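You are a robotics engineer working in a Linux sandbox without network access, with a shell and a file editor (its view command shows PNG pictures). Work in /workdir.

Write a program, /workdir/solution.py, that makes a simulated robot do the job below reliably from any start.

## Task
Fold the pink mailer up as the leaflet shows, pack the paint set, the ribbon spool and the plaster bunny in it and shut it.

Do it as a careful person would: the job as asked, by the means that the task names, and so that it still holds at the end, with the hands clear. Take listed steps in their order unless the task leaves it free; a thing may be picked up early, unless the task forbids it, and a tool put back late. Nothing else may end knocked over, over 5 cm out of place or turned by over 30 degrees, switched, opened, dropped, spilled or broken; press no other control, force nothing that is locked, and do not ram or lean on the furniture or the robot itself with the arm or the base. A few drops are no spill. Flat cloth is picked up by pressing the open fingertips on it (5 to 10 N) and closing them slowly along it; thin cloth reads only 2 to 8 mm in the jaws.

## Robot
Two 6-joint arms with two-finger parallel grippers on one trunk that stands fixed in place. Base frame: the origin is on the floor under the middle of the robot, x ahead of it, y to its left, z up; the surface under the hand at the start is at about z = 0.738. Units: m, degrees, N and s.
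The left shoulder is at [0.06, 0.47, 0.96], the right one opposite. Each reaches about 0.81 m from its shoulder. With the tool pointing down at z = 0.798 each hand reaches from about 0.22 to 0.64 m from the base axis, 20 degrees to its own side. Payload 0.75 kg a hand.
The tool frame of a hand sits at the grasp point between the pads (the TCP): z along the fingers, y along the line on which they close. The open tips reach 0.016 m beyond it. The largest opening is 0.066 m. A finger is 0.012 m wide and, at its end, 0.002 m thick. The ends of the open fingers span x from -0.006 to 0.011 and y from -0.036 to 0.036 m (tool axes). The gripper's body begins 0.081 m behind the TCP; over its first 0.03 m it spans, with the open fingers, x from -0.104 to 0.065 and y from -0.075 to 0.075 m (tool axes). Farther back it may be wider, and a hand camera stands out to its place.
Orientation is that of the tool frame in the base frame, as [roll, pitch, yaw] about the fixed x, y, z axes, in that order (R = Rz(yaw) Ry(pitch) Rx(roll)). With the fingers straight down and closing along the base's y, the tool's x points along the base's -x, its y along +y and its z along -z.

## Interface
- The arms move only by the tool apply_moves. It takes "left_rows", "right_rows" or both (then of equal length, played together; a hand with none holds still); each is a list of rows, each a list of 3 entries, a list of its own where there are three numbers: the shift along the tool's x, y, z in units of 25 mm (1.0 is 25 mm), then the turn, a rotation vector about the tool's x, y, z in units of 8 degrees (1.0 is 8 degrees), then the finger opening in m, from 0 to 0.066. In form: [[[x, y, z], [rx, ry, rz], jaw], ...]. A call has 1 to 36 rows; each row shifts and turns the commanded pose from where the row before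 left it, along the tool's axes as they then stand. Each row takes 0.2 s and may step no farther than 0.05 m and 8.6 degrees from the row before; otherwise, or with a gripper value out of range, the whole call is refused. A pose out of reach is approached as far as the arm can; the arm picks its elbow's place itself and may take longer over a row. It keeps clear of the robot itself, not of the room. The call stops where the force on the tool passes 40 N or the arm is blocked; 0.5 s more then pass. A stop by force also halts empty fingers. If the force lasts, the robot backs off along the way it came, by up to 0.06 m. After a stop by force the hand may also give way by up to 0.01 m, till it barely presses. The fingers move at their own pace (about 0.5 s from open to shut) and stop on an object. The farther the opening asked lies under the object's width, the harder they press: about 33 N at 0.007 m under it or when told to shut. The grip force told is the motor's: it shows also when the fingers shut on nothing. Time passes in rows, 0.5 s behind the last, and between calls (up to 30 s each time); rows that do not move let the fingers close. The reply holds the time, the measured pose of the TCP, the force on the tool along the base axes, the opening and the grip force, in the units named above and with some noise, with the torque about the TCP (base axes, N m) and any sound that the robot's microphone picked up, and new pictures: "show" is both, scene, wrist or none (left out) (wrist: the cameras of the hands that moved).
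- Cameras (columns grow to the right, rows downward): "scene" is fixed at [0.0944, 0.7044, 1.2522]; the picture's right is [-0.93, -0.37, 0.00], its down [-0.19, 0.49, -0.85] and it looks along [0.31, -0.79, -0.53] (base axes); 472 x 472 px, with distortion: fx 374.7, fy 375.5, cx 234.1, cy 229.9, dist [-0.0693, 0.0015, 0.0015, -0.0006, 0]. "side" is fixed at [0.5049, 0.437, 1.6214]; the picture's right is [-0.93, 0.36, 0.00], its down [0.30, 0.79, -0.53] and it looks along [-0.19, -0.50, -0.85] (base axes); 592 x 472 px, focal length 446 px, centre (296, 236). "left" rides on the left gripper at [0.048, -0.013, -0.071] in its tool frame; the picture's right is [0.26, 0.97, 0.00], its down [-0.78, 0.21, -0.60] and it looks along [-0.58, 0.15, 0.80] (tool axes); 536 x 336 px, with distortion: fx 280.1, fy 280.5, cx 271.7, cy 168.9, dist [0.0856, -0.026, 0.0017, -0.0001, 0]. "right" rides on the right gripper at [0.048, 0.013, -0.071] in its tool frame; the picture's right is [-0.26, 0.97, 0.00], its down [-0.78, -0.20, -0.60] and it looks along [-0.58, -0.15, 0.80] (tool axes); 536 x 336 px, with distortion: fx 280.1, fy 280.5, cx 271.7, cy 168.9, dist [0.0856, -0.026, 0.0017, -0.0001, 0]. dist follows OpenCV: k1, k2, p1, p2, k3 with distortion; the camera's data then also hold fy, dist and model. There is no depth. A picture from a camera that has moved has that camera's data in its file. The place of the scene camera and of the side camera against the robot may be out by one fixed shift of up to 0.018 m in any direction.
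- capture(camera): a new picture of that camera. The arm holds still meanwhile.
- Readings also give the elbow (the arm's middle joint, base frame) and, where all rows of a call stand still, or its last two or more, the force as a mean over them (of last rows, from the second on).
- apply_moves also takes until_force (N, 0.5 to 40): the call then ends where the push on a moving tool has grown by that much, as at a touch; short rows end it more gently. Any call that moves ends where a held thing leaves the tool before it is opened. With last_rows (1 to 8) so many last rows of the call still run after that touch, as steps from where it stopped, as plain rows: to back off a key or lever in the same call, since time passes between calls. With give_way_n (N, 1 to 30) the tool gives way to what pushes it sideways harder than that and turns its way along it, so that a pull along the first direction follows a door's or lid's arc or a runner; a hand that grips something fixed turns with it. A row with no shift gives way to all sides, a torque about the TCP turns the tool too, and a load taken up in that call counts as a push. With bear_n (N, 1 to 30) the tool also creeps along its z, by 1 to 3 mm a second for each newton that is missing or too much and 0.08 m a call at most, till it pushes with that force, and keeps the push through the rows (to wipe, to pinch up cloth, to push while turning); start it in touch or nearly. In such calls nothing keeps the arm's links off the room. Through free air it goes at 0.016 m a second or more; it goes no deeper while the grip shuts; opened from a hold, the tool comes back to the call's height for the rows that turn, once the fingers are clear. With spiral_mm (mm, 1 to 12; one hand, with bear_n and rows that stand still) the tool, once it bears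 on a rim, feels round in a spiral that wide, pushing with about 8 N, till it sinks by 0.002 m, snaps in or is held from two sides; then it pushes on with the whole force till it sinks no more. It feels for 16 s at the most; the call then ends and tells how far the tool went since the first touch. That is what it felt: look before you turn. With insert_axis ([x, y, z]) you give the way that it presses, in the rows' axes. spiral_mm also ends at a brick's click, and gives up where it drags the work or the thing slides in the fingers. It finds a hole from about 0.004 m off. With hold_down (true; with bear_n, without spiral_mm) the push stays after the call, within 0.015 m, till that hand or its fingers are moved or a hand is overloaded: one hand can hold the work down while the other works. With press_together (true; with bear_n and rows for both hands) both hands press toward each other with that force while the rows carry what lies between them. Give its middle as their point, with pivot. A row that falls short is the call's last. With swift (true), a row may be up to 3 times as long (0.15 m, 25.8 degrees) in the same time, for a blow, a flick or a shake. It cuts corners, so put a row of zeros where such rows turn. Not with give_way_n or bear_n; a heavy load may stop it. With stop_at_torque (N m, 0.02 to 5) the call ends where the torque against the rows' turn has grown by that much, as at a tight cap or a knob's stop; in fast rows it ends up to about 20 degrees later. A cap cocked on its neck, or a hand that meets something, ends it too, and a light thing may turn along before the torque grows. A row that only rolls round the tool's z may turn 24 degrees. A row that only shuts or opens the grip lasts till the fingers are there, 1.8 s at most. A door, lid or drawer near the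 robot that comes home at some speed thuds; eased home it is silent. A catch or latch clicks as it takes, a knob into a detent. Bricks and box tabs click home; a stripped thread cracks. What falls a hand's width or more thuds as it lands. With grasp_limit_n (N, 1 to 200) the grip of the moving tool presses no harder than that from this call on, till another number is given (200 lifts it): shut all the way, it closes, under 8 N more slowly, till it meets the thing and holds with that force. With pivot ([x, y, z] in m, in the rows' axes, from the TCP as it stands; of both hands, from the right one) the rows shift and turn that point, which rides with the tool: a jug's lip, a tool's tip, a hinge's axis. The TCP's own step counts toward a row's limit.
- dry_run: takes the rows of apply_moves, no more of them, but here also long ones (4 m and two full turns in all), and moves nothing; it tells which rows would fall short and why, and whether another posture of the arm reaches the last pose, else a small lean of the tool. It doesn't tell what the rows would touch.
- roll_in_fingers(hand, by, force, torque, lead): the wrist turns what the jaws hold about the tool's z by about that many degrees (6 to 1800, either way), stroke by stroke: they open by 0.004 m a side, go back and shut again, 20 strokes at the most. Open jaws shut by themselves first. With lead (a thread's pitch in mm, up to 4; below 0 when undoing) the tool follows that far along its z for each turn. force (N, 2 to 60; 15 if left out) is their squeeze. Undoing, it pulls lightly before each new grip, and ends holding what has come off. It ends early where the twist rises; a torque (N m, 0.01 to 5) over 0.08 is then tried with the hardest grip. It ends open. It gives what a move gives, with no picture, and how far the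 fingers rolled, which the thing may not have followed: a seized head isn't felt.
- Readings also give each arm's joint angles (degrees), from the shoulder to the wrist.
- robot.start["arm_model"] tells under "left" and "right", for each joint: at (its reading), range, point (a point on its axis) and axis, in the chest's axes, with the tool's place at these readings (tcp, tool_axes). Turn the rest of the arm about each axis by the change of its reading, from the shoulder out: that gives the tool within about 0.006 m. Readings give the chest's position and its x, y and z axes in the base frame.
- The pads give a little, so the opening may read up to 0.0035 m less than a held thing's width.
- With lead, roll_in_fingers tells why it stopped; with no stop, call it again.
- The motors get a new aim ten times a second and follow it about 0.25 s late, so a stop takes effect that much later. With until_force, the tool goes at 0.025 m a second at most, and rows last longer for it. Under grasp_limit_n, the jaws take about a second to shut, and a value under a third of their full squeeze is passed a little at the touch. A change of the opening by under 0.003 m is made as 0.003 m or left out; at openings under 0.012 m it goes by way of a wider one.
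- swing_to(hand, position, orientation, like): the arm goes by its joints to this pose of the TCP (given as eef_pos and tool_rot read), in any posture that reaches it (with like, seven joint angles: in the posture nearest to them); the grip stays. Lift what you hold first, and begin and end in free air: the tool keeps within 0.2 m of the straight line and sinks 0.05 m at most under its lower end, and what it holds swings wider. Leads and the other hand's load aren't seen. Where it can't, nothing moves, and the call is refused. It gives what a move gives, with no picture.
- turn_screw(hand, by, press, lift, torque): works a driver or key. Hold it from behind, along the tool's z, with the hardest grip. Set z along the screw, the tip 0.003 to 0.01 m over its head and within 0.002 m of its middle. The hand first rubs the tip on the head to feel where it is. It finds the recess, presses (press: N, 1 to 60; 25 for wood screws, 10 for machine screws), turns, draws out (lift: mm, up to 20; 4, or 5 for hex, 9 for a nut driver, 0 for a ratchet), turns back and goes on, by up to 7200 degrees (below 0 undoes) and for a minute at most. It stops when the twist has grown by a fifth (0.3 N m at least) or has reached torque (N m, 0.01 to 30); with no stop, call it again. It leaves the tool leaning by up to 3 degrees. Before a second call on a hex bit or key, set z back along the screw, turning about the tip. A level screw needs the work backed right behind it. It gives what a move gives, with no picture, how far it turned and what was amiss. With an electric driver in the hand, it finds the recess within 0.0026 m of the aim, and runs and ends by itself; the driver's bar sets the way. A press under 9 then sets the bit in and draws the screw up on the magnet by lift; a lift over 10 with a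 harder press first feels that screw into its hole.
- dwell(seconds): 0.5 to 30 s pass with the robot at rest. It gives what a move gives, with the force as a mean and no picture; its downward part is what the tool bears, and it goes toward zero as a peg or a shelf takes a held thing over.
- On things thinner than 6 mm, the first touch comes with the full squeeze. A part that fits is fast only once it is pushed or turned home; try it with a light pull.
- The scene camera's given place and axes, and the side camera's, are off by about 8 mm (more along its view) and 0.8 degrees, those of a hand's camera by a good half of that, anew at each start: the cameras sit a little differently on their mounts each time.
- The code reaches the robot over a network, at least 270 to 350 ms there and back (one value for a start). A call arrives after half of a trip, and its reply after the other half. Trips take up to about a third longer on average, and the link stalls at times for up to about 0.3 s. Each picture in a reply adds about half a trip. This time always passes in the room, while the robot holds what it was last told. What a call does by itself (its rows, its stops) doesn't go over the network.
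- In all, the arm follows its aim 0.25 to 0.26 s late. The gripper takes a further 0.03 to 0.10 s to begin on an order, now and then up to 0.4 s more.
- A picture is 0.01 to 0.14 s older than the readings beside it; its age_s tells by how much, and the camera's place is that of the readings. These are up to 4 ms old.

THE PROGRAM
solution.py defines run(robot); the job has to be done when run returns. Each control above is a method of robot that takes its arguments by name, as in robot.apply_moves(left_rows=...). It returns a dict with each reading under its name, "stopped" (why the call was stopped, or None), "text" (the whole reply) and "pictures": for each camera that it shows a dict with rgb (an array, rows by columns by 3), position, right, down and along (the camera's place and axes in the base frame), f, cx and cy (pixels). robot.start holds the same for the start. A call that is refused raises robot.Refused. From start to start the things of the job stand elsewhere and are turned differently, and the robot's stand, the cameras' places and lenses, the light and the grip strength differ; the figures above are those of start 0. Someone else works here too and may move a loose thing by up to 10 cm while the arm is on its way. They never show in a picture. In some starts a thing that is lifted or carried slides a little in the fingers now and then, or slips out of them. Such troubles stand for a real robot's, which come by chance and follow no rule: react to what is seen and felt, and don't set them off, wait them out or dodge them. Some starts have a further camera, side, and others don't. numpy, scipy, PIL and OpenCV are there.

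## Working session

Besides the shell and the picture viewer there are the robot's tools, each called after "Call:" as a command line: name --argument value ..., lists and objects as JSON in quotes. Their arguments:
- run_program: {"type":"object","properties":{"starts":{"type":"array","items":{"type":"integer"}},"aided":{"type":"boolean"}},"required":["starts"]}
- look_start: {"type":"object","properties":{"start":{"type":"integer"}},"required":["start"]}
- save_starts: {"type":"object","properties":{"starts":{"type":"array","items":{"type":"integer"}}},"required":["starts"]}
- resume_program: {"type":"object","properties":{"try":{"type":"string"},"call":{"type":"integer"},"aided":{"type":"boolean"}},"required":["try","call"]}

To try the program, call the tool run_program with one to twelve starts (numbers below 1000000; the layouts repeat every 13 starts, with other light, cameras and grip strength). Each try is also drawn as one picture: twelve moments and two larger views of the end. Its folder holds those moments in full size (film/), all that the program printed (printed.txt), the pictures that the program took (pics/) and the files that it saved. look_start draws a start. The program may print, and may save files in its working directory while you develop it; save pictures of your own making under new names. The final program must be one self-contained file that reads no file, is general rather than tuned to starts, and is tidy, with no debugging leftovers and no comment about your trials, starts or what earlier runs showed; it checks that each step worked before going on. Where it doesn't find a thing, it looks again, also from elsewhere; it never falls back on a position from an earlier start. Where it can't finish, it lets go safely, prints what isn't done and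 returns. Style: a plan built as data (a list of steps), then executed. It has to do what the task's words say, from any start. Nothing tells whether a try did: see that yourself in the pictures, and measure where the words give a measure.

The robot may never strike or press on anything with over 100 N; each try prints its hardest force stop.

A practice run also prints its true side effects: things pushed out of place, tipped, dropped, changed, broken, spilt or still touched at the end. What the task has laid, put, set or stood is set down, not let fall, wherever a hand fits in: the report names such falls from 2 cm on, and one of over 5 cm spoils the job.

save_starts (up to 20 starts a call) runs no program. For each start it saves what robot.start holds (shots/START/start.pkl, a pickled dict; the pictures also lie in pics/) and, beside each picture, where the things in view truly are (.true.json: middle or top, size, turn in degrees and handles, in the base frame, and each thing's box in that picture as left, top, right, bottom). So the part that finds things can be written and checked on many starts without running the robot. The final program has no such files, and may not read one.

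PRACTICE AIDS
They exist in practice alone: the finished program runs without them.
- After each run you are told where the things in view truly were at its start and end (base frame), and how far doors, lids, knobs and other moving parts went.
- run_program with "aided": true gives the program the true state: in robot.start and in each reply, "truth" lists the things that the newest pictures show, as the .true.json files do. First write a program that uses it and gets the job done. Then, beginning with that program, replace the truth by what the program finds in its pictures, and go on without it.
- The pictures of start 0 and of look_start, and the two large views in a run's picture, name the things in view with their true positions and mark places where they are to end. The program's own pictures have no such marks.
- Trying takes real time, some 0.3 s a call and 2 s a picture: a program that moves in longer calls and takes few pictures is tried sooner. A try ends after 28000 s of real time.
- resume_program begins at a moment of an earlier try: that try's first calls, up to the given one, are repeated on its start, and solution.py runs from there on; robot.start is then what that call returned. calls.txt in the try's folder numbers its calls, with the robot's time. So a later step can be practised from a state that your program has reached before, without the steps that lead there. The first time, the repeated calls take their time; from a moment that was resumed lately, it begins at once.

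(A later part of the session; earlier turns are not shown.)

Call:
run_program --starts '[0,1,2,3,4,5,6,7,8,10,11,12]' --aided true

```text
start 0: the program ran to its end; ended at 1522 s after 727 calls; force stops 0; side effects: none; picture: runs/065_start0/film.png
truly, at the start (base frame, m): pink mailer middle [0.276, -0.006, 0.74], turned -108.0 degrees; paint set middle [0.538, -0.316, 0.754], turned 131.0 degrees; pink mailer inside top [0.28, -0.007, 0.741], turned -108.0 degrees; ribbon spool middle [0.593, -0.273, 0.753], turned 128.0 degrees; plaster bunny middle [0.474, -0.365, 0.773], turned -142.0 degrees; pink mailer left back ear middle [0.399, 0.077, 0.74], turned to 0.0 degrees (shut 90.0, open 0.0); pink mailer back wall middle [0.365, -0.035, 0.74], turned to -0.0 degrees (shut 90.0, open 0.0); pink mailer left outer wall middle [0.315, 0.116, 0.74], turned to -0.0 degrees (shut 90.0, open 0.0); pink mailer left wall top middle [0.326, 0.152, 0.74], turned to 0.0 degrees (shut 90.0, open 0.0); pink mailer left lid wing middle [0.486, 0.04, 0.74], turned to 0.0 degrees (shut 90.0, open 0.0); pink mailer lid middle [0.453, -0.063, 0.74], turned to -0.0 degrees (shut 90.0, open 0.0); pink mailer left inner wall middle [0.338, 0.187, 0.74], turned to 0.0 degrees (shut 90.0, open 0.0); pink mailer left front ear middle [0.224, 0.133, 0.74], turned to -0.0 degrees (shut 90.0, open 0.0); pink mailer front wall middle [0.187, 0.022, 0.74], turned to 0.0 degrees (shut 90.0, open 0.0); packing tray middle [0.534, -0.319, 0.744], turned 128.0 degrees; pink mailer right back ear middle [0.329, -0.145, 0.74], turned to 0.0 degrees (shut 90.0, open 0.0)
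truly, at the end (base frame, m): pink mailer middle [0.333, 0.026, 0.74], turned -69.0 degrees; paint set middle [0.538, -0.316, 0.754], turned 131.0 degrees; pink mailer inside top [0.337, 0.028, 0.741], turned -69.0 degrees; ribbon spool middle [0.593, -0.273, 0.753], turned 128.0 degrees; plaster bunny middle [0.474, -0.365, 0.773], turned -142.0 degrees; packing tray middle [0.534, -0.319, 0.744], turned 128.0 degrees; pink mailer left lid wing middle [0.391, 0.139, 0.861], turned to 86.2 degrees (shut 90.0, open 0.0); pink mailer tuck flap middle [0.469, 0.08, 0.898], turned to 77.4 degrees (shut 90.0, open 0.0); pink mailer left wall top middle [0.3, 0.11, 0.809], turned to 87.6 degrees (shut 90.0, open 0.0); pink mailer lid middle [0.434, 0.066, 0.839], turned to -58.5 degrees (shut 90.0, open 0.0); pink mailer left outer wall middle [0.299, 0.113, 0.774], turned to 89.6 degrees (shut 90.0, open 0.0); pink mailer right lid wing middle [0.451, -0.017, 0.861], turned to 87.8 degrees (shut 90.0, open 0.0); pink mailer right wall top middle [0.366, -0.058, 0.809], turned to 86.3 degrees (shut 90.0, open 0.0); pink mailer back wall middle [0.388, 0.048, 0.774], turned to 90.2 degrees (shut 90.0, open 0.0); pink mailer right inner wall middle [0.365, -0.054, 0.775], turned to 93.0 degrees (shut 90.0, open 0.0); pink mailer right front ear middle [0.335, -0.07, 0.773], turned to 89.5 degrees (shut 90.0, open 0.0)
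truly, parts that move: pink mailer left back ear turns from 90 (shut) to 0 (open) degrees: 0 at the start, -46.9 to 149.7 on the way, 89.5 at the end; pink mailer back wall turns from 90 (shut) to 0 (open) degrees: -0 at the start, -0.2 to 151.7 on the way, 90.2 at the end; pink mailer left outer wall turns from 90 (shut) to 0 (open) degrees: -0 at the start, -4.9 to 90.4 on the way, 89.6 at the end; pink mailer left wall top turns from 90 (shut) to 0 (open) degrees: 0 at the start, 0 to 87.7 on the way, 87.6 at the end; pink mailer left lid wing turns from 90 (shut) to 0 (open) degrees: 0 at the start, -6.2 to 150.2 on the way, 86.2 at the end; pink mailer lid turns from 90 (shut) to 0 (open) degrees: -0 at the start, -97.3 to -0 on the way, -58.5 at the end; pink mailer left inner wall turns from 90 (shut) to 0 (open) degrees: 0 at the start, 0 to 135.4 on the way, 91.8 at the end; pink mailer left front ear turns from 90 (shut) to 0 (open) degrees: -0 at the start, -48.4 to 148.5 on the way, 89.5 at the end

start 1: the program ran to its end; ended at 1493 s after 746 calls; force stops 0; side effects: none; picture: runs/065_start1/film.png
truly, at the start (base frame, m): pink mailer middle [0.308, 0.037, 0.744], turned -105.0 degrees; paint set middle [0.463, -0.341, 0.759], turned -177.0 degrees; pink mailer inside top [0.312, 0.036, 0.746], turned -105.0 degrees; ribbon spool middle [0.463, -0.271, 0.758], turned 180.0 degrees; plaster bunny middle [0.462, -0.421, 0.777], turned -90.0 degrees; pink mailer front wall middle [0.218, 0.062, 0.744], turned to 0.0 degrees (shut 90.0, open 0.0); pink mailer right outer wall middle [0.275, -0.086, 0.744], turned to -0.0 degrees (shut 90.0, open 0.0); pink mailer back wall middle [0.399, 0.013, 0.744], turned to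 -0.0 degrees (shut 90.0, open 0.0); pink mailer right front ear middle [0.189, -0.051, 0.744], turned to -0.0 degrees (shut 90.0, open 0.0); pink mailer right back ear middle [0.367, -0.099, 0.744], turned to 0.0 degrees (shut 90.0, open 0.0); pink mailer right wall top middle [0.265, -0.123, 0.744], turned to 0.0 degrees (shut 90.0, open 0.0); pink mailer left outer wall middle [0.341, 0.161, 0.744], turned to -0.0 degrees (shut 90.0, open 0.0); pink mailer left front ear middle [0.249, 0.174, 0.744], turned to -0.0 degrees (shut 90.0, open 0.0); packing tray middle [0.463, -0.346, 0.749], turned 180.0 degrees; pink mailer left back ear middle [0.427, 0.126, 0.744], turned to 0.0 degrees (shut 90.0, open 0.0); pink mailer right inner wall middle [0.256, -0.159, 0.744], turned to 0.0 degrees (shut 90.0, open 0.0)
truly, at the end (base frame, m): pink mailer middle [0.328, 0.018, 0.744], turned -67.0 degrees; paint set middle [0.463, -0.341, 0.759], turned -177.0 degrees; pink mailer inside top [0.331, 0.02, 0.746], turned -67.0 degrees; ribbon spool middle [0.463, -0.271, 0.758], turned 180.0 degrees; plaster bunny middle [0.462, -0.421, 0.777], turned -90.0 degrees; packing tray middle [0.463, -0.346, 0.749], turned 180.0 degrees; pink mailer left lid wing middle [0.383, 0.133, 0.865], turned to 86.0 degrees (shut 90.0, open 0.0); pink mailer tuck flap middle [0.465, 0.076, 0.901], turned to 76.7 degrees (shut 90.0, open 0.0); pink mailer left wall top middle [0.293, 0.102, 0.813], turned to 88.0 degrees (shut 90.0, open 0.0); pink mailer lid middle [0.428, 0.06, 0.842], turned to -59.7 degrees (shut 90.0, open 0.0); pink mailer left outer wall middle [0.292, 0.105, 0.779], turned to 89.6 degrees (shut 90.0, open 0.0); pink mailer left inner wall middle [0.294, 0.098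, 0.78], turned to 91.4 degrees (shut 90.0, open 0.0); pink mailer right wall top middle [0.363, -0.065, 0.814], turned to 85.7 degrees (shut 90.0, open 0.0); pink mailer right outer wall middle [0.364, -0.068, 0.779], turned to 89.6 degrees (shut 90.0, open 0.0); pink mailer right front ear middle [0.332, -0.077, 0.778], turned to 89.5 degrees (shut 90.0, open 0.0); leaflet middle [0.727, -0.156, 0.875], turned -110.0 degrees
truly, parts that move: pink mailer front wall turns from 90 (shut) to 0 (open) degrees: 0 at the start, 0 to 147.4 on the way, 89.4 at the end; pink mailer right outer wall turns from 90 (shut) to 0 (open) degrees: -0 at the start, -4 to 90.4 on the way, 89.6 at the end; pink mailer back wall turns from 90 (shut) to 0 (open) degrees: -0 at the start, -0.5 to 152.8 on the way, 90.2 at the end; pink mailer right front ear turns from 90 (shut) to 0 (open) degrees: -0 at the start, -29.1 to 147.3 on the way, 89.5 at the end; pink mailer right back ear turns from 90 (shut) to 0 (open) degrees: 0 at the start, -49.3 to 146.2 on the way, 89.5 at the end; pink mailer right wall top turns from 90 (shut) to 0 (open) degrees: 0 at the start, 0 to 86 on the way, 85.7 at the end; pink mailer left outer wall turns from 90 (shut) to 0 (open) degrees: -0 at the start, -4.9 to 90.4 on the way, 89.6 at the end; pink mailer left front ear turns from 90 (shut) to 0 (open) degrees: -0 at the start, -48 to 146.1 on the way, 89.5 at the end

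start 2: the program ran to its end; ended at 1513 s after 753 calls; force stops 0; side effects: none; picture: runs/065_start2/film.png
truly, at the start (base frame, m): pink mailer middle [0.322, 0.016, 0.742], turned -62.0 degrees; paint set middle [0.387, -0.375, 0.757], turned -38.0 degrees; pink mailer inside top [0.325, 0.018, 0.744], turned -62.0 degrees; ribbon spool middle [0.341, -0.428, 0.756], turned -41.0 degrees; plaster bunny middle [0.44, -0.316, 0.775], turned 49.0 degrees; pink mailer right outer wall middle [0.381, -0.098, 0.742], turned to -0.0 degrees (shut 90.0, open 0.0); pink mailer back wall middle [0.405, 0.059, 0.742], turned to -0.0 degrees (shut 90.0, open 0.0); pink mailer front wall middle [0.239, -0.027, 0.742], turned to 0.0 degrees (shut 90.0, open 0.0); pink mailer right back ear middle [0.457, -0.045, 0.742], turned to 0.0 degrees (shut 90.0, open 0.0); pink mailer right wall top middle [0.398, -0.131, 0.742], turned to 0.0 degrees (shut 90.0, open 0.0); pink mailer right front ear middle [0.294, -0.13, 0.742], turned to -0.0 degrees (shut 90.0, open 0.0); pink mailer right inner wall middle [0.416, -0.164, 0.742], turned to 0.0 degrees (shut 90.0, open 0.0); pink mailer left outer wall middle [0.262, 0.129, 0.742], turned to -0.0 degrees (shut 90.0, open 0.0); packing tray middle [0.39, -0.372, 0.747], turned -41.0 degrees; pink mailer left back ear middle [0.35, 0.161, 0.742], turned to 0.0 degrees (shut 90.0, open 0.0); pink mailer lid middle [0.486, 0.101, 0.742], turned to -0.0 degrees (shut 90.0, open 0.0)
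truly, at the end (base frame, m): pink mailer middle [0.324, 0.024, 0.742], turned -66.0 degrees; paint set middle [0.387, -0.375, 0.757], turned -38.0 degrees; pink mailer inside top [0.328, 0.025, 0.744], turned -66.0 degrees; ribbon spool middle [0.341, -0.428, 0.756], turned -41.0 degrees; plaster bunny middle [0.44, -0.316, 0.775], turned 49.0 degrees; packing tray middle [0.39, -0.372, 0.747], turned -41.0 degrees; pink mailer left lid wing middle [0.375, 0.139, 0.863], turned to 84.0 degrees (shut 90.0, open 0.0); pink mailer tuck flap middle [0.457, 0.083, 0.901], turned to 77.4 degrees (shut 90.0, open 0.0); pink mailer left wall top middle [0.287, 0.106, 0.811], turned to 89.5 degrees (shut 90.0, open 0.0); pink mailer lid middle [0.422, 0.067, 0.842], turned to -58.3 degrees (shut 90.0, open 0.0); pink mailer left outer wall middle [0.286, 0.109, 0.777], turned to 89.6 degrees (shut 90.0, open 0.0); pink mailer back wall middle [0.378, 0.048, 0.777], turned to 90.4 degrees (shut 90.0, open 0.0); pink mailer right wall top middle [0.361, -0.059, 0.811], turned to 85.9 degrees (shut 90.0, open 0.0); pink mailer right front ear middle [0.331, -0.072, 0.776], turned to 89.5 degrees (shut 90.0, open 0.0); pink mailer right lid wing middle [0.444, -0.014, 0.864], turned to 87.1 degrees (shut 90.0, open 0.0); pink mailer right inner wall middle [0.359, -0.055, 0.778], turned to 93.5 degrees (shut 90.0, open 0.0)
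truly, parts that move: pink mailer right outer wall turns from 90 (shut) to 0 (open) degrees: -0 at the start, -5.1 to 90.4 on the way, 89.6 at the end; pink mailer back wall turns from 90 (shut) to 0 (open) degrees: -0 at the start, -0.3 to 152.8 on the way, 90.4 at the end; pink mailer front wall turns from 90 (shut) to 0 (open) degrees: 0 at the start, 0 to 147.3 on the way, 89.4 at the end; pink mailer right back ear turns from 90 (shut) to 0 (open) degrees: 0 at the start, -49.5 to 147.1 on the way, 89.5 at the end; pink mailer right wall top turns from 90 (shut) to 0 (open) degrees: 0 at the start, 0 to 87.2 on the way, 85.9 at the end; pink mailer right front ear turns from 90 (shut) to 0 (open) degrees: -0 at the start, -28.5 to 145.1 on the way, 89.5 at the end; pink mailer right inner wall turns from 90 (shut) to 0 (open) degrees: 0 at the start, 0 to 124.2 on the way, 93.5 at the end; pink mailer left outer wall turns from 90 (shut) to 0 (open) degrees: -0 at the start, -2.9 to 90.4 on the way, 89.6 at the end

start 3: the program ran to its end; ended at 1908 s after 896 calls; force stops 0; side effects: none; picture: runs/065_start3/film.png
truly, at the start (base frame, m): pink mailer middle [0.274, -0.003, 0.746], turned -116.0 degrees; paint set middle [0.438, -0.365, 0.761], turned 91.0 degrees; pink mailer inside top [0.278, -0.005, 0.748], turned -116.0 degrees; ribbon spool middle [0.508, -0.368, 0.76], turned 88.0 degrees; plaster bunny middle [0.358, -0.361, 0.779], turned 178.0 degrees; pink mailer back wall middle [0.358, -0.045, 0.746], turned to -0.0 degrees (shut 90.0, open 0.0); pink mailer left back ear middle [0.408, 0.06, 0.746], turned to 0.0 degrees (shut 90.0, open 0.0); pink mailer left outer wall middle [0.331, 0.112, 0.746],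 turned to -0.0 degrees (shut 90.0, open 0.0); pink mailer lid middle [0.44, -0.085, 0.746], turned to -0.0 degrees (shut 90.0, open 0.0); pink mailer left lid wing middle [0.488, 0.011, 0.746], turned to 0.0 degrees (shut 90.0, open 0.0); pink mailer left wall top middle [0.348, 0.146, 0.746], turned to 0.0 degrees (shut 90.0, open 0.0); pink mailer right back ear middle [0.305, -0.148, 0.746], turned to 0.0 degrees (shut 90.0, open 0.0); pink mailer front wall middle [0.191, 0.038, 0.746], turned to 0.0 degrees (shut 90.0, open 0.0); pink mailer left inner wall middle [0.364, 0.179, 0.746], turned to 0.0 degrees (shut 90.0, open 0.0); pink mailer left front ear middle [0.243, 0.142, 0.746], turned to -0.0 degrees (shut 90.0, open 0.0); pink mailer right outer wall middle [0.217, -0.118, 0.746], turned to -0.0 degrees (shut 90.0, open 0.0)
truly, at the end (base frame, m): pink mailer middle [0.338, 0.018, 0.746], turned -69.0 degrees; paint set middle [0.355, -0.021, 0.759], turned -158.0 degrees; pink mailer inside top [0.342, 0.02, 0.748], turned -69.0 degrees; ribbon spool middle [0.317, 0.059, 0.758], turned 89.0 degrees; plaster bunny middle [0.359, -0.362, 0.779], turned 179.0 degrees; pink mailer front wall middle [0.283, -0.002, 0.78], turned to 89.4 degrees (shut 90.0, open 0.0); pink mailer left lid wing middle [0.398, 0.131, 0.867], turned to 85.5 degrees (shut 90.0, open 0.0); pink mailer left wall top middle [0.307, 0.103, 0.815], turned to 89.9 degrees (shut 90.0, open 0.0); pink mailer left outer wall middle [0.305, 0.106, 0.781], turned to 89.6 degrees (shut 90.0, open 0.0); pink mailer right front ear middle [0.339, -0.077, 0.78], turned to 89.5 degrees (shut 90.0, open 0.0); pink mailer tuck flap middle [0.476, 0.07, 0.904], turned to 77.5 degrees (shut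 90.0, open 0.0); pink mailer right wall top middle [0.37, -0.066, 0.815], turned to 85.7 degrees (shut 90.0, open 0.0); pink mailer right inner wall middle [0.369, -0.062, 0.782], turned to 93.6 degrees (shut 90.0, open 0.0); pink mailer lid middle [0.44, 0.057, 0.845], turned to -58.8 degrees (shut 90.0, open 0.0); pink mailer back wall middle [0.394, 0.039, 0.781], turned to 90.0 degrees (shut 90.0, open 0.0); pink mailer right lid wing middle [0.457, -0.027, 0.867], turned to 85.9 degrees (shut 90.0, open 0.0)
truly, parts that move: pink mailer back wall turns from 90 (shut) to 0 (open) degrees: -0 at the start, -1.6 to 152.1 on the way, 90 at the end; pink mailer left back ear turns from 90 (shut) to 0 (open) degrees: 0 at the start, -49 to 149.4 on the way, 89.5 at the end; pink mailer left outer wall turns from 90 (shut) to 0 (open) degrees: -0 at the start, -4 to 90.4 on the way, 89.6 at the end; pink mailer lid turns from 90 (shut) to 0 (open) degrees: -0 at the start, -96.5 to 0.2 on the way, -58.8 at the end; pink mailer left lid wing turns from 90 (shut) to 0 (open) degrees: 0 at the start, -7.9 to 148.8 on the way, 85.5 at the end; pink mailer left wall top turns from 90 (shut) to 0 (open) degrees: 0 at the start, -0.1 to 91.1 on the way, 89.9 at the end; pink mailer right back ear turns from 90 (shut) to 0 (open) degrees: 0 at the start, -48.2 to 148.9 on the way, 89.5 at the end; pink mailer front wall turns from 90 (shut) to 0 (open) degrees: 0 at the start, 0 to 146.9 on the way, 89.4 at the end

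start 4: the program ran to its end; ended at 1814 s after 902 calls; force stops 0; side effects: none; picture: runs/065_start4/film.png
truly, at the start (base frame, m): pink mailer middle [0.327, 0.054, 0.742], turned -63.0 degrees; paint set middle [0.439, -0.34, 0.757], turned -162.0 degrees; pink mailer inside top [0.331, 0.056, 0.744], turned -63.0 degrees; ribbon spool middle [0.421, -0.273, 0.756], turned -165.0 degrees; plaster bunny middle [0.46, -0.417, 0.775], turned -75.0 degrees; packing tray middle [0.441, -0.345, 0.747], turned -165.0 degrees; pink mailer back wall middle [0.411, 0.097, 0.742], turned to -0.0 degrees (shut 90.0, open 0.0); pink mailer front wall middle [0.244, 0.011, 0.742], turned to 0.0 degrees (shut 90.0, open 0.0); pink mailer right outer wall middle [0.386, -0.06, 0.742], turned to -0.0 degrees (shut 90.0, open 0.0); pink mailer right back ear middle [0.462, -0.007, 0.742], turned to 0.0 degrees (shut 90.0, open 0.0); pink mailer left outer wall middle [0.269, 0.168, 0.742], turned to -0.0 degrees (shut 90.0, open 0.0); pink mailer right front ear middle [0.299, -0.092, 0.742], turned to -0.0 degrees (shut 90.0, open 0.0); pink mailer right wall top middle [0.403, -0.094, 0.742], turned to 0.0 degrees (shut 90.0, open 0.0); pink mailer left back ear middle [0.356, 0.199, 0.742], turned to 0.0 degrees (shut 90.0, open 0.0); pink mailer left front ear middle [0.192, 0.115, 0.742], turned to -0.0 degrees (shut 90.0, open 0.0); pink mailer lid middle [0.492, 0.139, 0.742], turned to -0.0 degrees (shut 90.0, open 0.0)
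truly, at the end (base frame, m): pink mailer left wall top middle [0.343, 0.149, 0.811], turned to 87.5 degrees (shut 90.0, open 0.0); pink mailer left outer wall middle [0.342, 0.152, 0.777], turned to 89.6 degrees (shut 90.0, open 0.0); pink mailer left lid wing middle [0.346, 0.142, 0.783], turned to 89.2 degrees (shut 90.0, open 0.0); pink mailer left inner wall middle [0.344, 0.145, 0.777], turned to 91.8 degrees (shut 90.0, open 0.0); packing tray middle [0.441, -0.345, 0.747], turned -165.0 degrees; pink mailer lid middle [0.365, 0.062, 0.809], turned to 91.2 degrees (shut 90.0, open 0.0); pink mailer back wall middle [0.421, 0.076, 0.777], turned to 91.1 degrees (shut 90.0, open 0.0); pink mailer right wall top middle [0.386, -0.026, 0.811], turned to 87.5 degrees (shut 90.0, open 0.0); pink mailer tuck flap middle [0.31, 0.048, 0.775], turned to 88.4 degrees (shut 90.0, open 0.0); pink mailer front wall middle [0.307, 0.047, 0.776], turned to 89.3 degrees (shut 90.0, open 0.0); pink mailer right outer wall middle [0.387, -0.029, 0.777], turned to 89.6 degrees (shut 90.0, open 0.0); pink mailer right lid wing middle [0.385, -0.018, 0.783], turned to 89.2 degrees (shut 90.0, open 0.0); pink mailer right inner wall middle [0.385, -0.022, 0.777], turned to 91.9 degrees (shut 90.0, open 0.0)
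truly, parts that move: pink mailer back wall turns from 90 (shut) to 0 (open) degrees: -0 at the start, -0.5 to 150.6 on the way, 91.1 at the end; pink mailer front wall turns from 90 (shut) to 0 (open) degrees: 0 at the start, 0 to 147.6 on the way, 89.3 at the end; pink mailer right outer wall turns from 90 (shut) to 0 (open) degrees: -0 at the start, -2.1 to 90.4 on the way, 89.6 at the end; pink mailer right back ear turns from 90 (shut) to 0 (open) degrees: 0 at the start, -42.5 to 144.7 on the way, 89.5 at the end; pink mailer left outer wall turns from 90 (shut) to 0 (open) degrees: -0 at the start, -3.2 to 90.4 on the way, 89.6 at the end; pink mailer right front ear turns from 90 (shut) to 0 (open) degrees: -0 at the start, -29.8 to 147.5 on the way, 89.5 at the end; pink mailer right wall top turns from 90 (shut) to 0 (open) degrees: 0 at the start, -0.2 to 88.8 on the way, 87.5 at the end; pink mailer left back ear turns from 90 (shut) to 0 (open) degrees: 0 at the start, -44.9 to 149.6 on the way, 89.5 at the end

start 5: the program ran to its end; ended at 1552 s after 729 calls; force stops 0; side effects: none; picture: runs/065_start5/film.png
truly, at the start (base frame, m): pink mailer middle [0.294, 0.076, 0.732], turned -78.0 degrees; paint set middle [0.53, -0.299, 0.746], turned -15.0 degrees; pink mailer inside top [0.298, 0.077, 0.733], turned -78.0 degrees; ribbon spool middle [0.508, -0.365, 0.745], turned -18.0 degrees; plaster bunny middle [0.555, -0.223, 0.765], turned 72.0 degrees; pink mailer back wall middle [0.385, 0.096, 0.732], turned to -0.0 degrees (shut 90.0, open 0.0); pink mailer right inner wall middle [0.337, -0.123, 0.732], turned to 0.0 degrees (shut 90.0, open 0.0); pink mailer right back ear middle [0.408, -0.018, 0.732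], turned to 0.0 degrees (shut 90.0, open 0.0); pink mailer left back ear middle [0.359, 0.209, 0.732], turned to 0.0 degrees (shut 90.0, open 0.0); pink mailer lid middle [0.475, 0.115, 0.732], turned to -0.0 degrees (shut 90.0, open 0.0); pink mailer right outer wall middle [0.321, -0.049, 0.732], turned to -0.0 degrees (shut 90.0, open 0.0); pink mailer left outer wall middle [0.266, 0.201, 0.732], turned to -0.0 degrees (shut 90.0, open 0.0); pink mailer front wall middle [0.203, 0.056, 0.732], turned to 0.0 degrees (shut 90.0, open 0.0); packing tray middle [0.532, -0.294, 0.736], turned -18.0 degrees; pink mailer right wall top middle [0.329, -0.086, 0.732], turned to 0.0 degrees (shut 90.0, open 0.0); pink mailer right lid wing middle [0.498, 0.01, 0.732], turned to 0.0 degrees (shut 90.0, open 0.0)
truly, at the end (base frame, m): pink mailer middle [0.341, 0.021, 0.732], turned -69.0 degrees; paint set middle [0.53, -0.299, 0.746], turned -15.0 degrees; pink mailer inside top [0.345, 0.022, 0.733], turned -69.0 degrees; ribbon spool middle [0.508, -0.365, 0.745], turned -18.0 degrees; plaster bunny middle [0.557, -0.222, 0.765], turned 74.0 degrees; packing tray middle [0.532, -0.294, 0.736], turned -18.0 degrees; pink mailer left lid wing middle [0.402, 0.134, 0.851], turned to 86.1 degrees (shut 90.0, open 0.0); pink mailer tuck flap middle [0.481, 0.075, 0.886], turned to 78.1 degrees (shut 90.0, open 0.0); pink mailer left wall top middle [0.309, 0.105, 0.801], turned to 88.7 degrees (shut 90.0, open 0.0); pink mailer lid middle [0.443, 0.06, 0.829], turned to -60.8 degrees (shut 90.0, open 0.0); pink mailer right lid wing middle [0.462, -0.022, 0.851], turned to 87.9 degrees (shut 90.0, open 0.0); pink mailer right wall top middle [0.374, -0.063, 0.801],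 turned to 86.1 degrees (shut 90.0, open 0.0); pink mailer left outer wall middle [0.308, 0.108, 0.766], turned to 89.6 degrees (shut 90.0, open 0.0); pink mailer left inner wall middle [0.31, 0.101, 0.767], turned to 90.7 degrees (shut 90.0, open 0.0); pink mailer right outer wall middle [0.375, -0.067, 0.766], turned to 89.6 degrees (shut 90.0, open 0.0); pink mailer right inner wall middle [0.372, -0.06, 0.767], turned to 93.3 degrees (shut 90.0, open 0.0)
truly, parts that move: pink mailer back wall turns from 90 (shut) to 0 (open) degrees: -0 at the start, -0.5 to 152.7 on the way, 89.9 at the end; pink mailer right inner wall turns from 90 (shut) to 0 (open) degrees: 0 at the start, 0 to 124 on the way, 93.3 at the end; pink mailer right back ear turns from 90 (shut) to 0 (open) degrees: 0 at the start, -48.7 to 146.1 on the way, 89.5 at the end; pink mailer left back ear turns from 90 (shut) to 0 (open) degrees: 0 at the start, -49.4 to 150 on the way, 89.5 at the end; pink mailer lid turns from 90 (shut) to 0 (open) degrees: -0 at the start, -99.4 to 0.8 on the way, -60.8 at the end; pink mailer right outer wall turns from 90 (shut) to 0 (open) degrees: -0 at the start, -2.5 to 90.4 on the way, 89.6 at the end; pink mailer left outer wall turns from 90 (shut) to 0 (open) degrees: -0 at the start, -3.8 to 90.4 on the way, 89.6 at the end; pink mailer front wall turns from 90 (shut) to 0 (open) degrees: 0 at the start, 0 to 147.3 on the way, 89.4 at the end

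start 6: the program ran to its end; ended at 1487 s after 737 calls; force stops 0; side effects: none; picture: runs/065_start6/film.png
truly, at the start (base frame, m): pink mailer middle [0.3, 0.119, 0.747], turned -64.0 degrees; paint set middle [0.623, -0.117, 0.762], turned -123.0 degrees; pink mailer inside top [0.304, 0.121, 0.749], turned -64.0 degrees; ribbon spool middle [0.567, -0.076, 0.761], turned -126.0 degrees; plaster bunny middle [0.688, -0.164, 0.781], turned -36.0 degrees; pink mailer right front ear middle [0.268, -0.026, 0.747], turned to -0.0 degrees (shut 90.0, open 0.0); pink mailer right wall top middle [0.373, -0.03, 0.747], turned to 0.0 degrees (shut 90.0, open 0.0); pink mailer right inner wall middle [0.389, -0.064, 0.747], turned to 0.0 degrees (shut 90.0, open 0.0); pink mailer right outer wall middle [0.356, 0.004, 0.747], turned to -0.0 degrees (shut 90.0, open 0.0); pink mailer front wall middle [0.216, 0.078, 0.747], turned to 0.0 degrees (shut 90.0, open 0.0); pink mailer left outer wall middle [0.244, 0.234, 0.747], turned to -0.0 degrees (shut 90.0, open 0.0); pink mailer back wall middle [0.384, 0.16, 0.747], turned to -0.0 degrees (shut 90.0, open 0.0); pink mailer left wall top middle [0.227, 0.268, 0.747], turned to 0.0 degrees (shut 90.0, open 0.0); pink mailer left back ear middle [0.332, 0.264, 0.747], turned to 0.0 degrees (shut 90.0, open 0.0); pink mailer right back ear middle [0.434, 0.055, 0.747], turned to 0.0 degrees (shut 90.0, open 0.0); pink mailer left inner wall middle [0.211, 0.301, 0.747], turned to 0.0 degrees (shut 90.0, open 0.0)
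truly, at the end (base frame, m): pink mailer middle [0.336, 0.025, 0.747], turned -70.0 degrees; paint set middle [0.623, -0.117, 0.762], turned -123.0 degrees; pink mailer inside top [0.339, 0.027, 0.749], turned -70.0 degrees; ribbon spool middle [0.567, -0.076, 0.761], turned -126.0 degrees; plaster bunny middle [0.688, -0.164, 0.781], turned -36.0 degrees; packing tray middle [0.627, -0.12, 0.752], turned -126.0 degrees; pink mailer right lid wing middle [0.453, -0.019, 0.869], turned to 87.7 degrees (shut 90.0, open 0.0); pink mailer left lid wing middle [0.395, 0.137, 0.869], turned to 85.1 degrees (shut 90.0, open 0.0); pink mailer right wall top middle [0.367, -0.059, 0.817], turned to 86.2 degrees (shut 90.0, open 0.0); pink mailer right outer wall middle [0.368, -0.062, 0.782], turned to 89.6 degrees (shut 90.0, open 0.0); pink mailer right inner wall middle [0.366, -0.056, 0.783], turned to 93.2 degrees (shut 90.0, open 0.0); pink mailer tuck flap middle [0.473, 0.077, 0.906], turned to 76.8 degrees (shut 90.0, open 0.0); pink mailer lid middle [0.437, 0.063, 0.847], turned to -58.3 degrees (shut 90.0, open 0.0); pink mailer left wall top middle [0.304, 0.11, 0.817], turned to 87.2 degrees (shut 90.0, open 0.0); pink mailer right front ear middle [0.336, -0.07, 0.781], turned to 89.5 degrees (shut 90.0, open 0.0); pink mailer back wall middle [0.391, 0.046, 0.782], turned to 89.9 degrees (shut 90.0, open 0.0)
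truly, parts that move: pink mailer right front ear turns from 90 (shut) to 0 (open) degrees: -0 at the start, -29.6 to 146.5 on the way, 89.5 at the end; pink mailer right wall top turns from 90 (shut) to 0 (open) degrees: 0 at the start, 0 to 87.5 on the way, 86.2 at the end; pink mailer right inner wall turns from 90 (shut) to 0 (open) degrees: 0 at the start, 0 to 124.2 on the way, 93.2 at the end; pink mailer right outer wall turns from 90 (shut) to 0 (open) degrees: -0 at the start, -3.5 to 90.4 on the way, 89.6 at the end; pink mailer front wall turns from 90 (shut) to 0 (open) degrees: 0 at the start, 0 to 147.5 on the way, 89.5 at the end; pink mailer left outer wall turns from 90 (shut) to 0 (open) degrees: -0 at the start, -5.1 to 90.4 on the way, 89.6 at the end; pink mailer back wall turns from 90 (shut) to 0 (open) degrees: -0 at the start, -0.3 to 151.2 on the way, 89.9 at the end; pink mailer left wall top turns from 90 (shut) to 0 (open) degrees: 0 at the start, 0 to 88.4 on the way, 87.2 at the end

start 7: the program ran to its end; ended at 1847 s after 925 calls; force stops 0; side effects: none; picture: runs/065_start7/film.png
truly, at the start (base frame, m): pink mailer middle [0.316, -0.009, 0.732], turned -98.0 degrees; paint set middle [0.526, -0.303, 0.747], turned 132.0 degrees; pink mailer inside top [0.32, -0.009, 0.734], turned -98.0 degrees; ribbon spool middle [0.58, -0.259, 0.746], turned 129.0 degrees; plaster bunny middle [0.463, -0.353, 0.766], turned -141.0 degrees; pink mailer back wall middle [0.408, -0.022, 0.732], turned to -0.0 degrees (shut 90.0, open 0.0); pink mailer left back ear middle [0.423, 0.093, 0.732], turned to 0.0 degrees (shut 90.0, open 0.0); pink mailer left outer wall middle [0.334, 0.118, 0.732], turned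 to -0.0 degrees (shut 90.0, open 0.0); pink mailer front wall middle [0.223, 0.005, 0.732], turned to -0.0 degrees (shut 90.0, open 0.0); pink mailer right back ear middle [0.39, -0.137, 0.732], turned to 0.0 degrees (shut 90.0, open 0.0); pink mailer right outer wall middle [0.297, -0.135, 0.732], turned to -0.0 degrees (shut 90.0, open 0.0); pink mailer lid middle [0.499, -0.035, 0.732], turned to -0.0 degrees (shut 90.0, open 0.0); pink mailer left wall top middle [0.339, 0.156, 0.732], turned to 0.0 degrees (shut 90.0, open 0.0); pink mailer left front ear middle [0.241, 0.12, 0.732], turned to -0.0 degrees (shut 90.0, open 0.0); packing tray middle [0.522, -0.306, 0.737], turned 129.0 degrees; pink mailer left lid wing middle [0.515, 0.072, 0.732], turned to 0.0 degrees (shut 90.0, open 0.0)
truly, at the end (base frame, m): pink mailer left wall top middle [0.357, 0.156, 0.802], turned to 87.1 degrees (shut 90.0, open 0.0); pink mailer left lid wing middle [0.36, 0.148, 0.773], turned to 89.2 degrees (shut 90.0, open 0.0); pink mailer left outer wall middle [0.357, 0.159, 0.767], turned to 89.6 degrees (shut 90.0, open 0.0); pink mailer left inner wall middle [0.358, 0.152, 0.768], turned to 92.3 degrees (shut 90.0, open 0.0); pink mailer lid middle [0.376, 0.068, 0.799], turned to 91.2 degrees (shut 90.0, open 0.0); packing tray middle [0.522, -0.306, 0.737], turned 129.0 degrees; pink mailer back wall middle [0.433, 0.08, 0.767], turned to 91.1 degrees (shut 90.0, open 0.0); pink mailer right wall top middle [0.395, -0.021, 0.802], turned to 85.7 degrees (shut 90.0, open 0.0); pink mailer tuck flap middle [0.321, 0.056, 0.766], turned to 88.4 degrees (shut 90.0, open 0.0); pink mailer front wall middle [0.318, 0.055, 0.767], turned to 89.3 degrees (shut 90.0, open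 0.0); pink mailer right outer wall middle [0.395, -0.024, 0.767], turned to 89.6 degrees (shut 90.0, open 0.0); pink mailer right lid wing middle [0.394, -0.013, 0.773], turned to 89.2 degrees (shut 90.0, open 0.0); pink mailer right inner wall middle [0.394, -0.017, 0.768], turned to 93.7 degrees (shut 90.0, open 0.0)
truly, parts that move: pink mailer back wall turns from 90 (shut) to 0 (open) degrees: -0 at the start, -0.1 to 153.1 on the way, 91.1 at the end; pink mailer left back ear turns from 90 (shut) to 0 (open) degrees: 0 at the start, -50.9 to 151.7 on the way, 89.5 at the end; pink mailer left outer wall turns from 90 (shut) to 0 (open) degrees: -0 at the start, -2 to 90.5 on the way, 89.6 at the end; pink mailer front wall turns from 90 (shut) to 0 (open) degrees: -0 at the start, -0 to 149.6 on the way, 89.3 at the end; pink mailer right back ear turns from 90 (shut) to 0 (open) degrees: 0 at the start, -50.2 to 141.2 on the way, 89.5 at the end; pink mailer right outer wall turns from 90 (shut) to 0 (open) degrees: -0 at the start, -5.7 to 90.4 on the way, 89.6 at the end; pink mailer lid turns from 90 (shut) to 0 (open) degrees: -0 at the start, -98.6 to 91.2 on the way, 91.2 at the end; pink mailer left wall top turns from 90 (shut) to 0 (open) degrees: 0 at the start, -0.4 to 88.4 on the way, 87.1 at the end

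start 8: the program ran to its end; ended at 1494 s after 733 calls; force stops 0; side effects: none; picture: runs/065_start8/film.png
truly, at the start (base frame, m): pink mailer middle [0.32, 0.016, 0.734], turned -110.0 degrees; paint set middle [0.51, -0.332, 0.749], turned 47.0 degrees; pink mailer inside top [0.324, 0.014, 0.736], turned -110.0 degrees; ribbon spool middle [0.558, -0.382, 0.748], turned 44.0 degrees; plaster bunny middle [0.455, -0.273, 0.767], turned 134.0 degrees; pink mailer back wall middle [0.408, -0.017, 0.734], turned to -0.0 degrees (shut 90.0, open 0.0); pink mailer left outer wall middle [0.365, 0.136, 0.734], turned to -0.0 degrees (shut 90.0, open 0.0); pink mailer left back ear middle [0.447, 0.093, 0.734], turned to 0.0 degrees (shut 90.0, open 0.0); pink mailer front wall middle [0.233, 0.048, 0.734], turned to 0.0 degrees (shut 90.0, open 0.0); pink mailer right back ear middle [0.367, -0.125, 0.734], turned to 0.0 degrees (shut 90.0, open 0.0); pink mailer right outer wall middle [0.276, -0.105, 0.734], turned to -0.0 degrees (shut 90.0, open 0.0); pink mailer lid middle [0.494, -0.049, 0.734], turned to -0.0 degrees (shut 90.0, open 0.0); pink mailer left wall top middle [0.378, 0.171, 0.734], turned to 0.0 degrees (shut 90.0, open 0.0); pink mailer left front ear middle [0.274, 0.157, 0.734], turned to -0.0 degrees (shut 90.0, open 0.0); pink mailer right front ear middle [0.194, -0.062, 0.734], turned to -0.0 degrees (shut 90.0, open 0.0); pink mailer right wall top middle [0.263, -0.14, 0.734], turned to 0.0 degrees (shut 90.0, open 0.0)
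truly, at the end (base frame, m): pink mailer middle [0.333, 0.021, 0.734], turned -71.0 degrees; paint set middle [0.51, -0.332, 0.749], turned 47.0 degrees; pink mailer inside top [0.337, 0.023, 0.736], turned -71.0 degrees; ribbon spool middle [0.558, -0.382, 0.748], turned 44.0 degrees; plaster bunny middle [0.455, -0.273, 0.767], turned 134.0 degrees; packing tray middle [0.507, -0.328, 0.739], turned 44.0 degrees; pink mailer left lid wing middle [0.395, 0.132, 0.855], turned to 84.6 degrees (shut 90.0, open 0.0); pink mailer tuck flap middle [0.473, 0.07, 0.891], turned to 77.3 degrees (shut 90.0, open 0.0); pink mailer left wall top middle [0.303, 0.106, 0.803], turned to 87.7 degrees (shut 90.0, open 0.0); pink mailer lid middle [0.435, 0.057, 0.832], turned to -59.6 degrees (shut 90.0, open 0.0); pink mailer left outer wall middle [0.302, 0.109, 0.769], turned to 89.6 degrees (shut 90.0, open 0.0); pink mailer right lid wing middle [0.451, -0.026, 0.855], turned to 86.7 degrees (shut 90.0, open 0.0); pink mailer right wall top middle [0.363, -0.064, 0.803], turned to 88.0 degrees (shut 90.0, open 0.0); pink mailer right inner wall middle [0.362, -0.06, 0.769], turned to 91.4 degrees (shut 90.0, open 0.0); pink mailer back wall middle [0.389, 0.041, 0.769], turned to 90.1 degrees (shut 90.0, open 0.0); pink mailer right front ear middle [0.332, -0.075, 0.768], turned to 89.5 degrees (shut 90.0, open 0.0)
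truly, parts that move: pink mailer back wall turns from 90 (shut) to 0 (open) degrees: -0 at the start, -0.5 to 152.8 on the way, 90.1 at the end; pink mailer left outer wall turns from 90 (shut) to 0 (open) degrees: -0 at the start, -4.2 to 90.4 on the way, 89.6 at the end; pink mailer left back ear turns from 90 (shut) to 0 (open) degrees: 0 at the start, -50.3 to 150.4 on the way, 89.5 at the end; pink mailer front wall turns from 90 (shut) to 0 (open) degrees: 0 at the start, 0 to 146.5 on the way, 89.5 at the end; pink mailer right back ear turns from 90 (shut) to 0 (open) degrees: 0 at the start, -49.5 to 145.3 on the way, 89.5 at the end; pink mailer right outer wall turns from 90 (shut) to 0 (open) degrees: -0 at the start, -5.1 to 90.4 on the way, 89.6 at the end; pink mailer lid turns from 90 (shut) to 0 (open) degrees: -0 at the start, -98.6 to -0 on the way, -59.6 at the end; pink mailer left wall top turns from 90 (shut) to 0 (open) degrees: 0 at the start, 0 to 88.9 on the way, 87.7 at the end

start 10: the program ran to its end; ended at 804 s after 445 calls; force stops 1, the hardest at 40 N; side effects: kit box is still touched; kit box left front ear is still touched; picture: runs/065_start10/film.png
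truly, at the start (base frame, m): pink mailer middle [0.318, -0.011, 0.736], turned -118.0 degrees; paint set middle [0.467, -0.315, 0.751], turned -106.0 degrees; pink mailer inside top [0.322, -0.013, 0.738], turned -118.0 degrees; ribbon spool middle [0.401, -0.293, 0.75], turned -109.0 degrees; plaster bunny middle [0.543, -0.341, 0.769], turned -19.0 degrees; pink mailer left outer wall middle [0.379, 0.101, 0.736], turned to -0.0 degrees (shut 90.0, open 0.0); pink mailer left back ear middle [0.455, 0.047, 0.736], turned to 0.0 degrees (shut 90.0, open 0.0); pink mailer back wall middle [0.401, -0.056, 0.736], turned to -0.0 degrees (shut 90.0, open 0.0); pink mailer left wall top middle [0.397, 0.135, 0.736], turned to 0.0 degrees (shut 90.0, open 0.0); pink mailer left front ear middle [0.293, 0.135, 0.736], turned to -0.0 degrees (shut 90.0, open 0.0); pink mailer front wall middle [0.236, 0.033, 0.736], turned to 0.0 degrees (shut 90.0, open 0.0); pink mailer left inner wall middle [0.415, 0.167, 0.736], turned to 0.0 degrees (shut 90.0, open 0.0); pink mailer right outer wall middle [0.257, -0.124, 0.736], turned to -0.0 degrees (shut 90.0, open 0.0); pink mailer left lid wing middle [0.533, -0.005, 0.736], turned to 0.0 degrees (shut 90.0, open 0.0); pink mailer lid middle [0.481, -0.1, 0.736], turned to -0.0 degrees (shut 90.0, open 0.0); pink mailer right back ear middle [0.344, -0.157, 0.736], turned to 0.0 degrees (shut 90.0, open 0.0)
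truly, at the end (base frame, m): pink mailer middle [0.4, 0.037, 0.736], turned -97.0 degrees; paint set middle [0.467, -0.315, 0.751], turned -106.0 degrees; pink mailer inside top [0.404, 0.037, 0.738], turned -97.0 degrees; plaster bunny middle [0.543, -0.341, 0.769], turned -19.0 degrees; pink mailer left front ear middle [0.319, 0.142, 0.762], turned to 80.0 degrees (shut 90.0, open 0.0); pink mailer back wall middle [0.466, 0.03, 0.77], turned to 77.6 degrees (shut 90.0, open 0.0); pink mailer right outer wall middle [0.385, -0.09, 0.736], turned to 0.1 degrees (shut 90.0, open 0.0); pink mailer front wall middle [0.307, 0.048, 0.736], turned to -0.0 degrees (shut 90.0, open 0.0); pink mailer left outer wall middle [0.414, 0.164, 0.736], turned to 0.0 degrees (shut 90.0, open 0.0); pink mailer left wall top middle [0.418, 0.202, 0.736], turned to -0.0 degrees (shut 90.0, open 0.0); pink mailer lid middle [0.527, 0.023, 0.823], turned to -57.5 degrees (shut 90.0, open 0.0); pink mailer right lid wing middle [0.514, -0.084, 0.824], turned to 0.8 degrees (shut 90.0, open 0.0); pink mailer right front ear middle [0.295, -0.068, 0.737], turned to 1.1 degrees (shut 90.0, open 0.0); pink mailer left inner wall middle [0.423, 0.239, 0.736], turned to 0.0 degrees (shut 90.0, open 0.0); pink mailer left back ear middle [0.483, 0.144, 0.768], turned to -10.5 degrees (shut 90.0, open 0.0); pink mailer right inner wall middle [0.376, -0.165, 0.737], turned to 0.1 degrees (shut 90.0, open 0.0)
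truly, parts that move: pink mailer left outer wall turns from 90 (shut) to 0 (open) degrees: -0 at the start, -0.1 to -0 on the way, 0 at the end; pink mailer left back ear turns from 90 (shut) to 0 (open) degrees: 0 at the start, -49.3 to 90 on the way, -10.5 at the end; pink mailer back wall turns from 90 (shut) to 0 (open) degrees: -0 at the start, -1.6 to 152.4 on the way, 77.6 at the end; pink mailer left wall top turns from 90 (shut) to 0 (open) degrees: 0 at the start, 0 to 0 on the way, -0 at the end; pink mailer left front ear turns from 90 (shut) to 0 (open) degrees: -0 at the start, -0 to 89.9 on the way, 80 at the end; pink mailer front wall turns from 90 (shut) to 0 (open) degrees: 0 at the start, 0 to 1.4 on the way, -0 at the end; pink mailer left inner wall turns from 90 (shut) to 0 (open) degrees: 0 at the start, 0 to 0 on the way, 0 at the end; pink mailer right outer wall turns from 90 (shut) to 0 (open) degrees: -0 at the start, -0 to 0.9 on the way, 0.1 at the end

start 11: the program ran to its end; ended at 1624 s after 782 calls; force stops 0; side effects: none; picture: runs/065_start11/film.png
truly, at the start (base frame, m): pink mailer middle [0.323, 0.019, 0.735], turned -57.0 degrees; paint set middle [0.435, -0.343, 0.75], turned 61.0 degrees; pink mailer inside top [0.326, 0.021, 0.737], turned -57.0 degrees; ribbon spool middle [0.494, -0.381, 0.749], turned 58.0 degrees; plaster bunny middle [0.368, -0.3, 0.768], turned 148.0 degrees; pink mailer front wall middle [0.245, -0.032, 0.735], turned to 0.0 degrees (shut 90.0, open 0.0); pink mailer left outer wall middle [0.253, 0.126, 0.735], turned to -0.0 degrees (shut 90.0, open 0.0); pink mailer left front ear middle [0.182, 0.066, 0.735], turned to -0.0 degrees (shut 90.0, open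 0.0); pink mailer back wall middle [0.401, 0.07, 0.735], turned to -0.0 degrees (shut 90.0, open 0.0); packing tray middle [0.431, -0.34, 0.74], turned 58.0 degrees; pink mailer right front ear middle [0.309, -0.129, 0.735], turned to -0.0 degrees (shut 90.0, open 0.0); pink mailer right outer wall middle [0.393, -0.088, 0.735], turned to -0.0 degrees (shut 90.0, open 0.0); pink mailer left wall top middle [0.232, 0.158, 0.735], turned to 0.0 degrees (shut 90.0, open 0.0); pink mailer left back ear middle [0.336, 0.167, 0.735], turned to 0.0 degrees (shut 90.0, open 0.0); pink mailer right back ear middle [0.464, -0.028, 0.735], turned to 0.0 degrees (shut 90.0, open 0.0); pink mailer right wall top middle [0.414, -0.12, 0.735], turned to 0.0 degrees (shut 90.0, open 0.0)
truly, at the end (base frame, m): pink mailer middle [0.343, 0.026, 0.735], turned -70.0 degrees; paint set middle [0.435, -0.343, 0.75], turned 61.0 degrees; pink mailer inside top [0.347, 0.027, 0.737], turned -70.0 degrees; ribbon spool middle [0.494, -0.38, 0.749], turned 58.0 degrees; plaster bunny middle [0.391, -0.319, 0.768], turned 149.0 degrees; packing tray middle [0.431, -0.34, 0.74], turned 58.0 degrees; pink mailer left lid wing middle [0.405, 0.138, 0.855], turned to 85.0 degrees (shut 90.0, open 0.0); pink mailer tuck flap middle [0.483, 0.076, 0.892], turned to 77.6 degrees (shut 90.0, open 0.0); pink mailer left wall top middle [0.313, 0.111, 0.804], turned to 89.8 degrees (shut 90.0, open 0.0); pink mailer lid middle [0.445, 0.063, 0.833], turned to -59.6 degrees (shut 90.0, open 0.0); pink mailer left outer wall middle [0.311, 0.114, 0.77], turned to 89.6 degrees (shut 90.0, open 0.0); pink mailer right outer wall middle [0.375, -0.062, 0.77], turned to 89.6 degrees (shut 90.0, open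 0.0); pink mailer right front ear middle [0.343, -0.07, 0.769], turned to 89.5 degrees (shut 90.0, open 0.0); pink mailer right wall top middle [0.374, -0.059, 0.804], turned to 88.7 degrees (shut 90.0, open 0.0); pink mailer right inner wall middle [0.372, -0.055, 0.77], turned to 90.7 degrees (shut 90.0, open 0.0); pink mailer back wall middle [0.399, 0.046, 0.77], turned to 90.0 degrees (shut 90.0, open 0.0)
truly, parts that move: pink mailer front wall turns from 90 (shut) to 0 (open) degrees: 0 at the start, 0 to 147.8 on the way, 89.4 at the end; pink mailer left outer wall turns from 90 (shut) to 0 (open) degrees: -0 at the start, -2.5 to 90.4 on the way, 89.6 at the end; pink mailer left front ear turns from 90 (shut) to 0 (open) degrees: -0 at the start, -48.4 to 148.6 on the way, 89.5 at the end; pink mailer back wall turns from 90 (shut) to 0 (open) degrees: -0 at the start, -0.9 to 151.9 on the way, 90 at the end; pink mailer right front ear turns from 90 (shut) to 0 (open) degrees: -0 at the start, -31 to 145.9 on the way, 89.5 at the end; pink mailer right outer wall turns from 90 (shut) to 0 (open) degrees: -0 at the start, -2.6 to 90.4 on the way, 89.6 at the end; pink mailer left wall top turns from 90 (shut) to 0 (open) degrees: 0 at the start, -0.1 to 90.8 on the way, 89.8 at the end; pink mailer left back ear turns from 90 (shut) to 0 (open) degrees: 0 at the start, -47 to 149.4 on the way, 89.5 at the end

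start 12: the program ran to its end; ended at 1821 s after 947 calls; force stops 0; side effects: none; picture: runs/065_start12/film.png
truly, at the start (base frame, m): pink mailer middle [0.322, -0.001, 0.741], turned -113.0 degrees; paint set middle [0.421, -0.297, 0.756], turned -74.0 degrees; pink mailer inside top [0.325, -0.002, 0.743], turned -113.0 degrees; ribbon spool middle [0.353, -0.313, 0.755], turned -77.0 degrees; plaster bunny middle [0.499, -0.28, 0.774], turned 13.0 degrees; packing tray middle [0.426, -0.296, 0.746], turned -77.0 degrees; pink mailer front wall middle [0.236, 0.035, 0.741], turned to 0.0 degrees (shut 90.0, open 0.0); pink mailer left front ear middle [0.282, 0.142, 0.741], turned to -0.0 degrees (shut 90.0, open 0.0); pink mailer left outer wall middle [0.371, 0.117, 0.741], turned to -0.0 degrees (shut 90.0, open 0.0); pink mailer right inner wall middle [0.243, -0.188, 0.741], turned to 0.0 degrees (shut 90.0, open 0.0); pink mailer back wall middle [0.408, -0.037, 0.741], turned to -0.0 degrees (shut 90.0, open 0.0); pink mailer right lid wing middle [0.451, -0.172, 0.741], turned to 0.0 degrees (shut 90.0, open 0.0); pink mailer right front ear middle [0.192, -0.072, 0.741], turned to -0.0 degrees (shut 90.0, open 0.0); pink mailer right outer wall middle [0.272, -0.119, 0.741], turned to -0.0 degrees (shut 90.0, open 0.0); pink mailer right back ear middle [0.362, -0.144, 0.741], turned to 0.0 degrees (shut 90.0, open 0.0); pink mailer left wall top middle [0.386, 0.152, 0.741], turned to 0.0 degrees (shut 90.0, open 0.0)
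truly, at the end (base frame, m): pink mailer left wall top middle [0.347, 0.143, 0.81], turned to 86.7 degrees (shut 90.0, open 0.0); packing tray middle [0.425, -0.296, 0.746], turned -77.0 degrees; pink mailer left outer wall middle [0.347, 0.147, 0.776], turned to 89.6 degrees (shut 90.0, open 0.0); pink mailer left lid wing middle [0.35, 0.136, 0.782], turned to 89.2 degrees (shut 90.0, open 0.0); pink mailer left inner wall middle [0.348, 0.14, 0.777], turned to 92.7 degrees (shut 90.0, open 0.0); pink mailer lid middle [0.367, 0.055, 0.808], turned to 91.2 degrees (shut 90.0, open 0.0); pink mailer back wall middle [0.424, 0.068, 0.776], turned to 91.1 degrees (shut 90.0, open 0.0); pink mailer right wall top middle [0.387, -0.033, 0.81], turned to 87.1 degrees (shut 90.0, open 0.0); pink mailer tuck flap middle [0.312, 0.043, 0.774], turned to 88.4 degrees (shut 90.0, open 0.0); pink mailer front wall middle [0.309, 0.042, 0.775], turned to 89.3 degrees (shut 90.0, open 0.0); pink mailer right outer wall middle [0.388, -0.036, 0.776], turned to 89.6 degrees (shut 90.0, open 0.0); pink mailer right lid wing middle [0.386, -0.025, 0.782], turned to 89.2 degrees (shut 90.0, open 0.0); pink mailer right inner wall middle [0.386, -0.029, 0.776], turned to 92.3 degrees (shut 90.0, open 0.0)
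truly, parts that move: pink mailer front wall turns from 90 (shut) to 0 (open) degrees: 0 at the start, 0 to 146.3 on the way, 89.3 at the end; pink mailer left front ear turns from 90 (shut) to 0 (open) degrees: -0 at the start, -49.3 to 150.3 on the way, 89.5 at the end; pink mailer left outer wall turns from 90 (shut) to 0 (open) degrees: -0 at the start, -1.7 to 90.4 on the way, 89.6 at the end; pink mailer right inner wall turns from 90 (shut) to 0 (open) degrees: 0 at the start, 0 to 124.4 on the way, 92.3 at the end; pink mailer back wall turns from 90 (shut) to 0 (open) degrees: -0 at the start, -0 to 152.7 on the way, 91.1 at the end; pink mailer right lid wing turns from 90 (shut) to 0 (open) degrees: 0 at the start, 0 to 151.3 on the way, 89.2 at the end; pink mailer right front ear turns from 90 (shut) to 0 (open) degrees: -0 at the start, -27.2 to 144.1 on the way, 89.5 at the end; pink mailer right outer wall turns from 90 (shut) to 0 (open) degrees: -0 at the start, -5.2 to 90.4 on the way, 89.6 at the end
```

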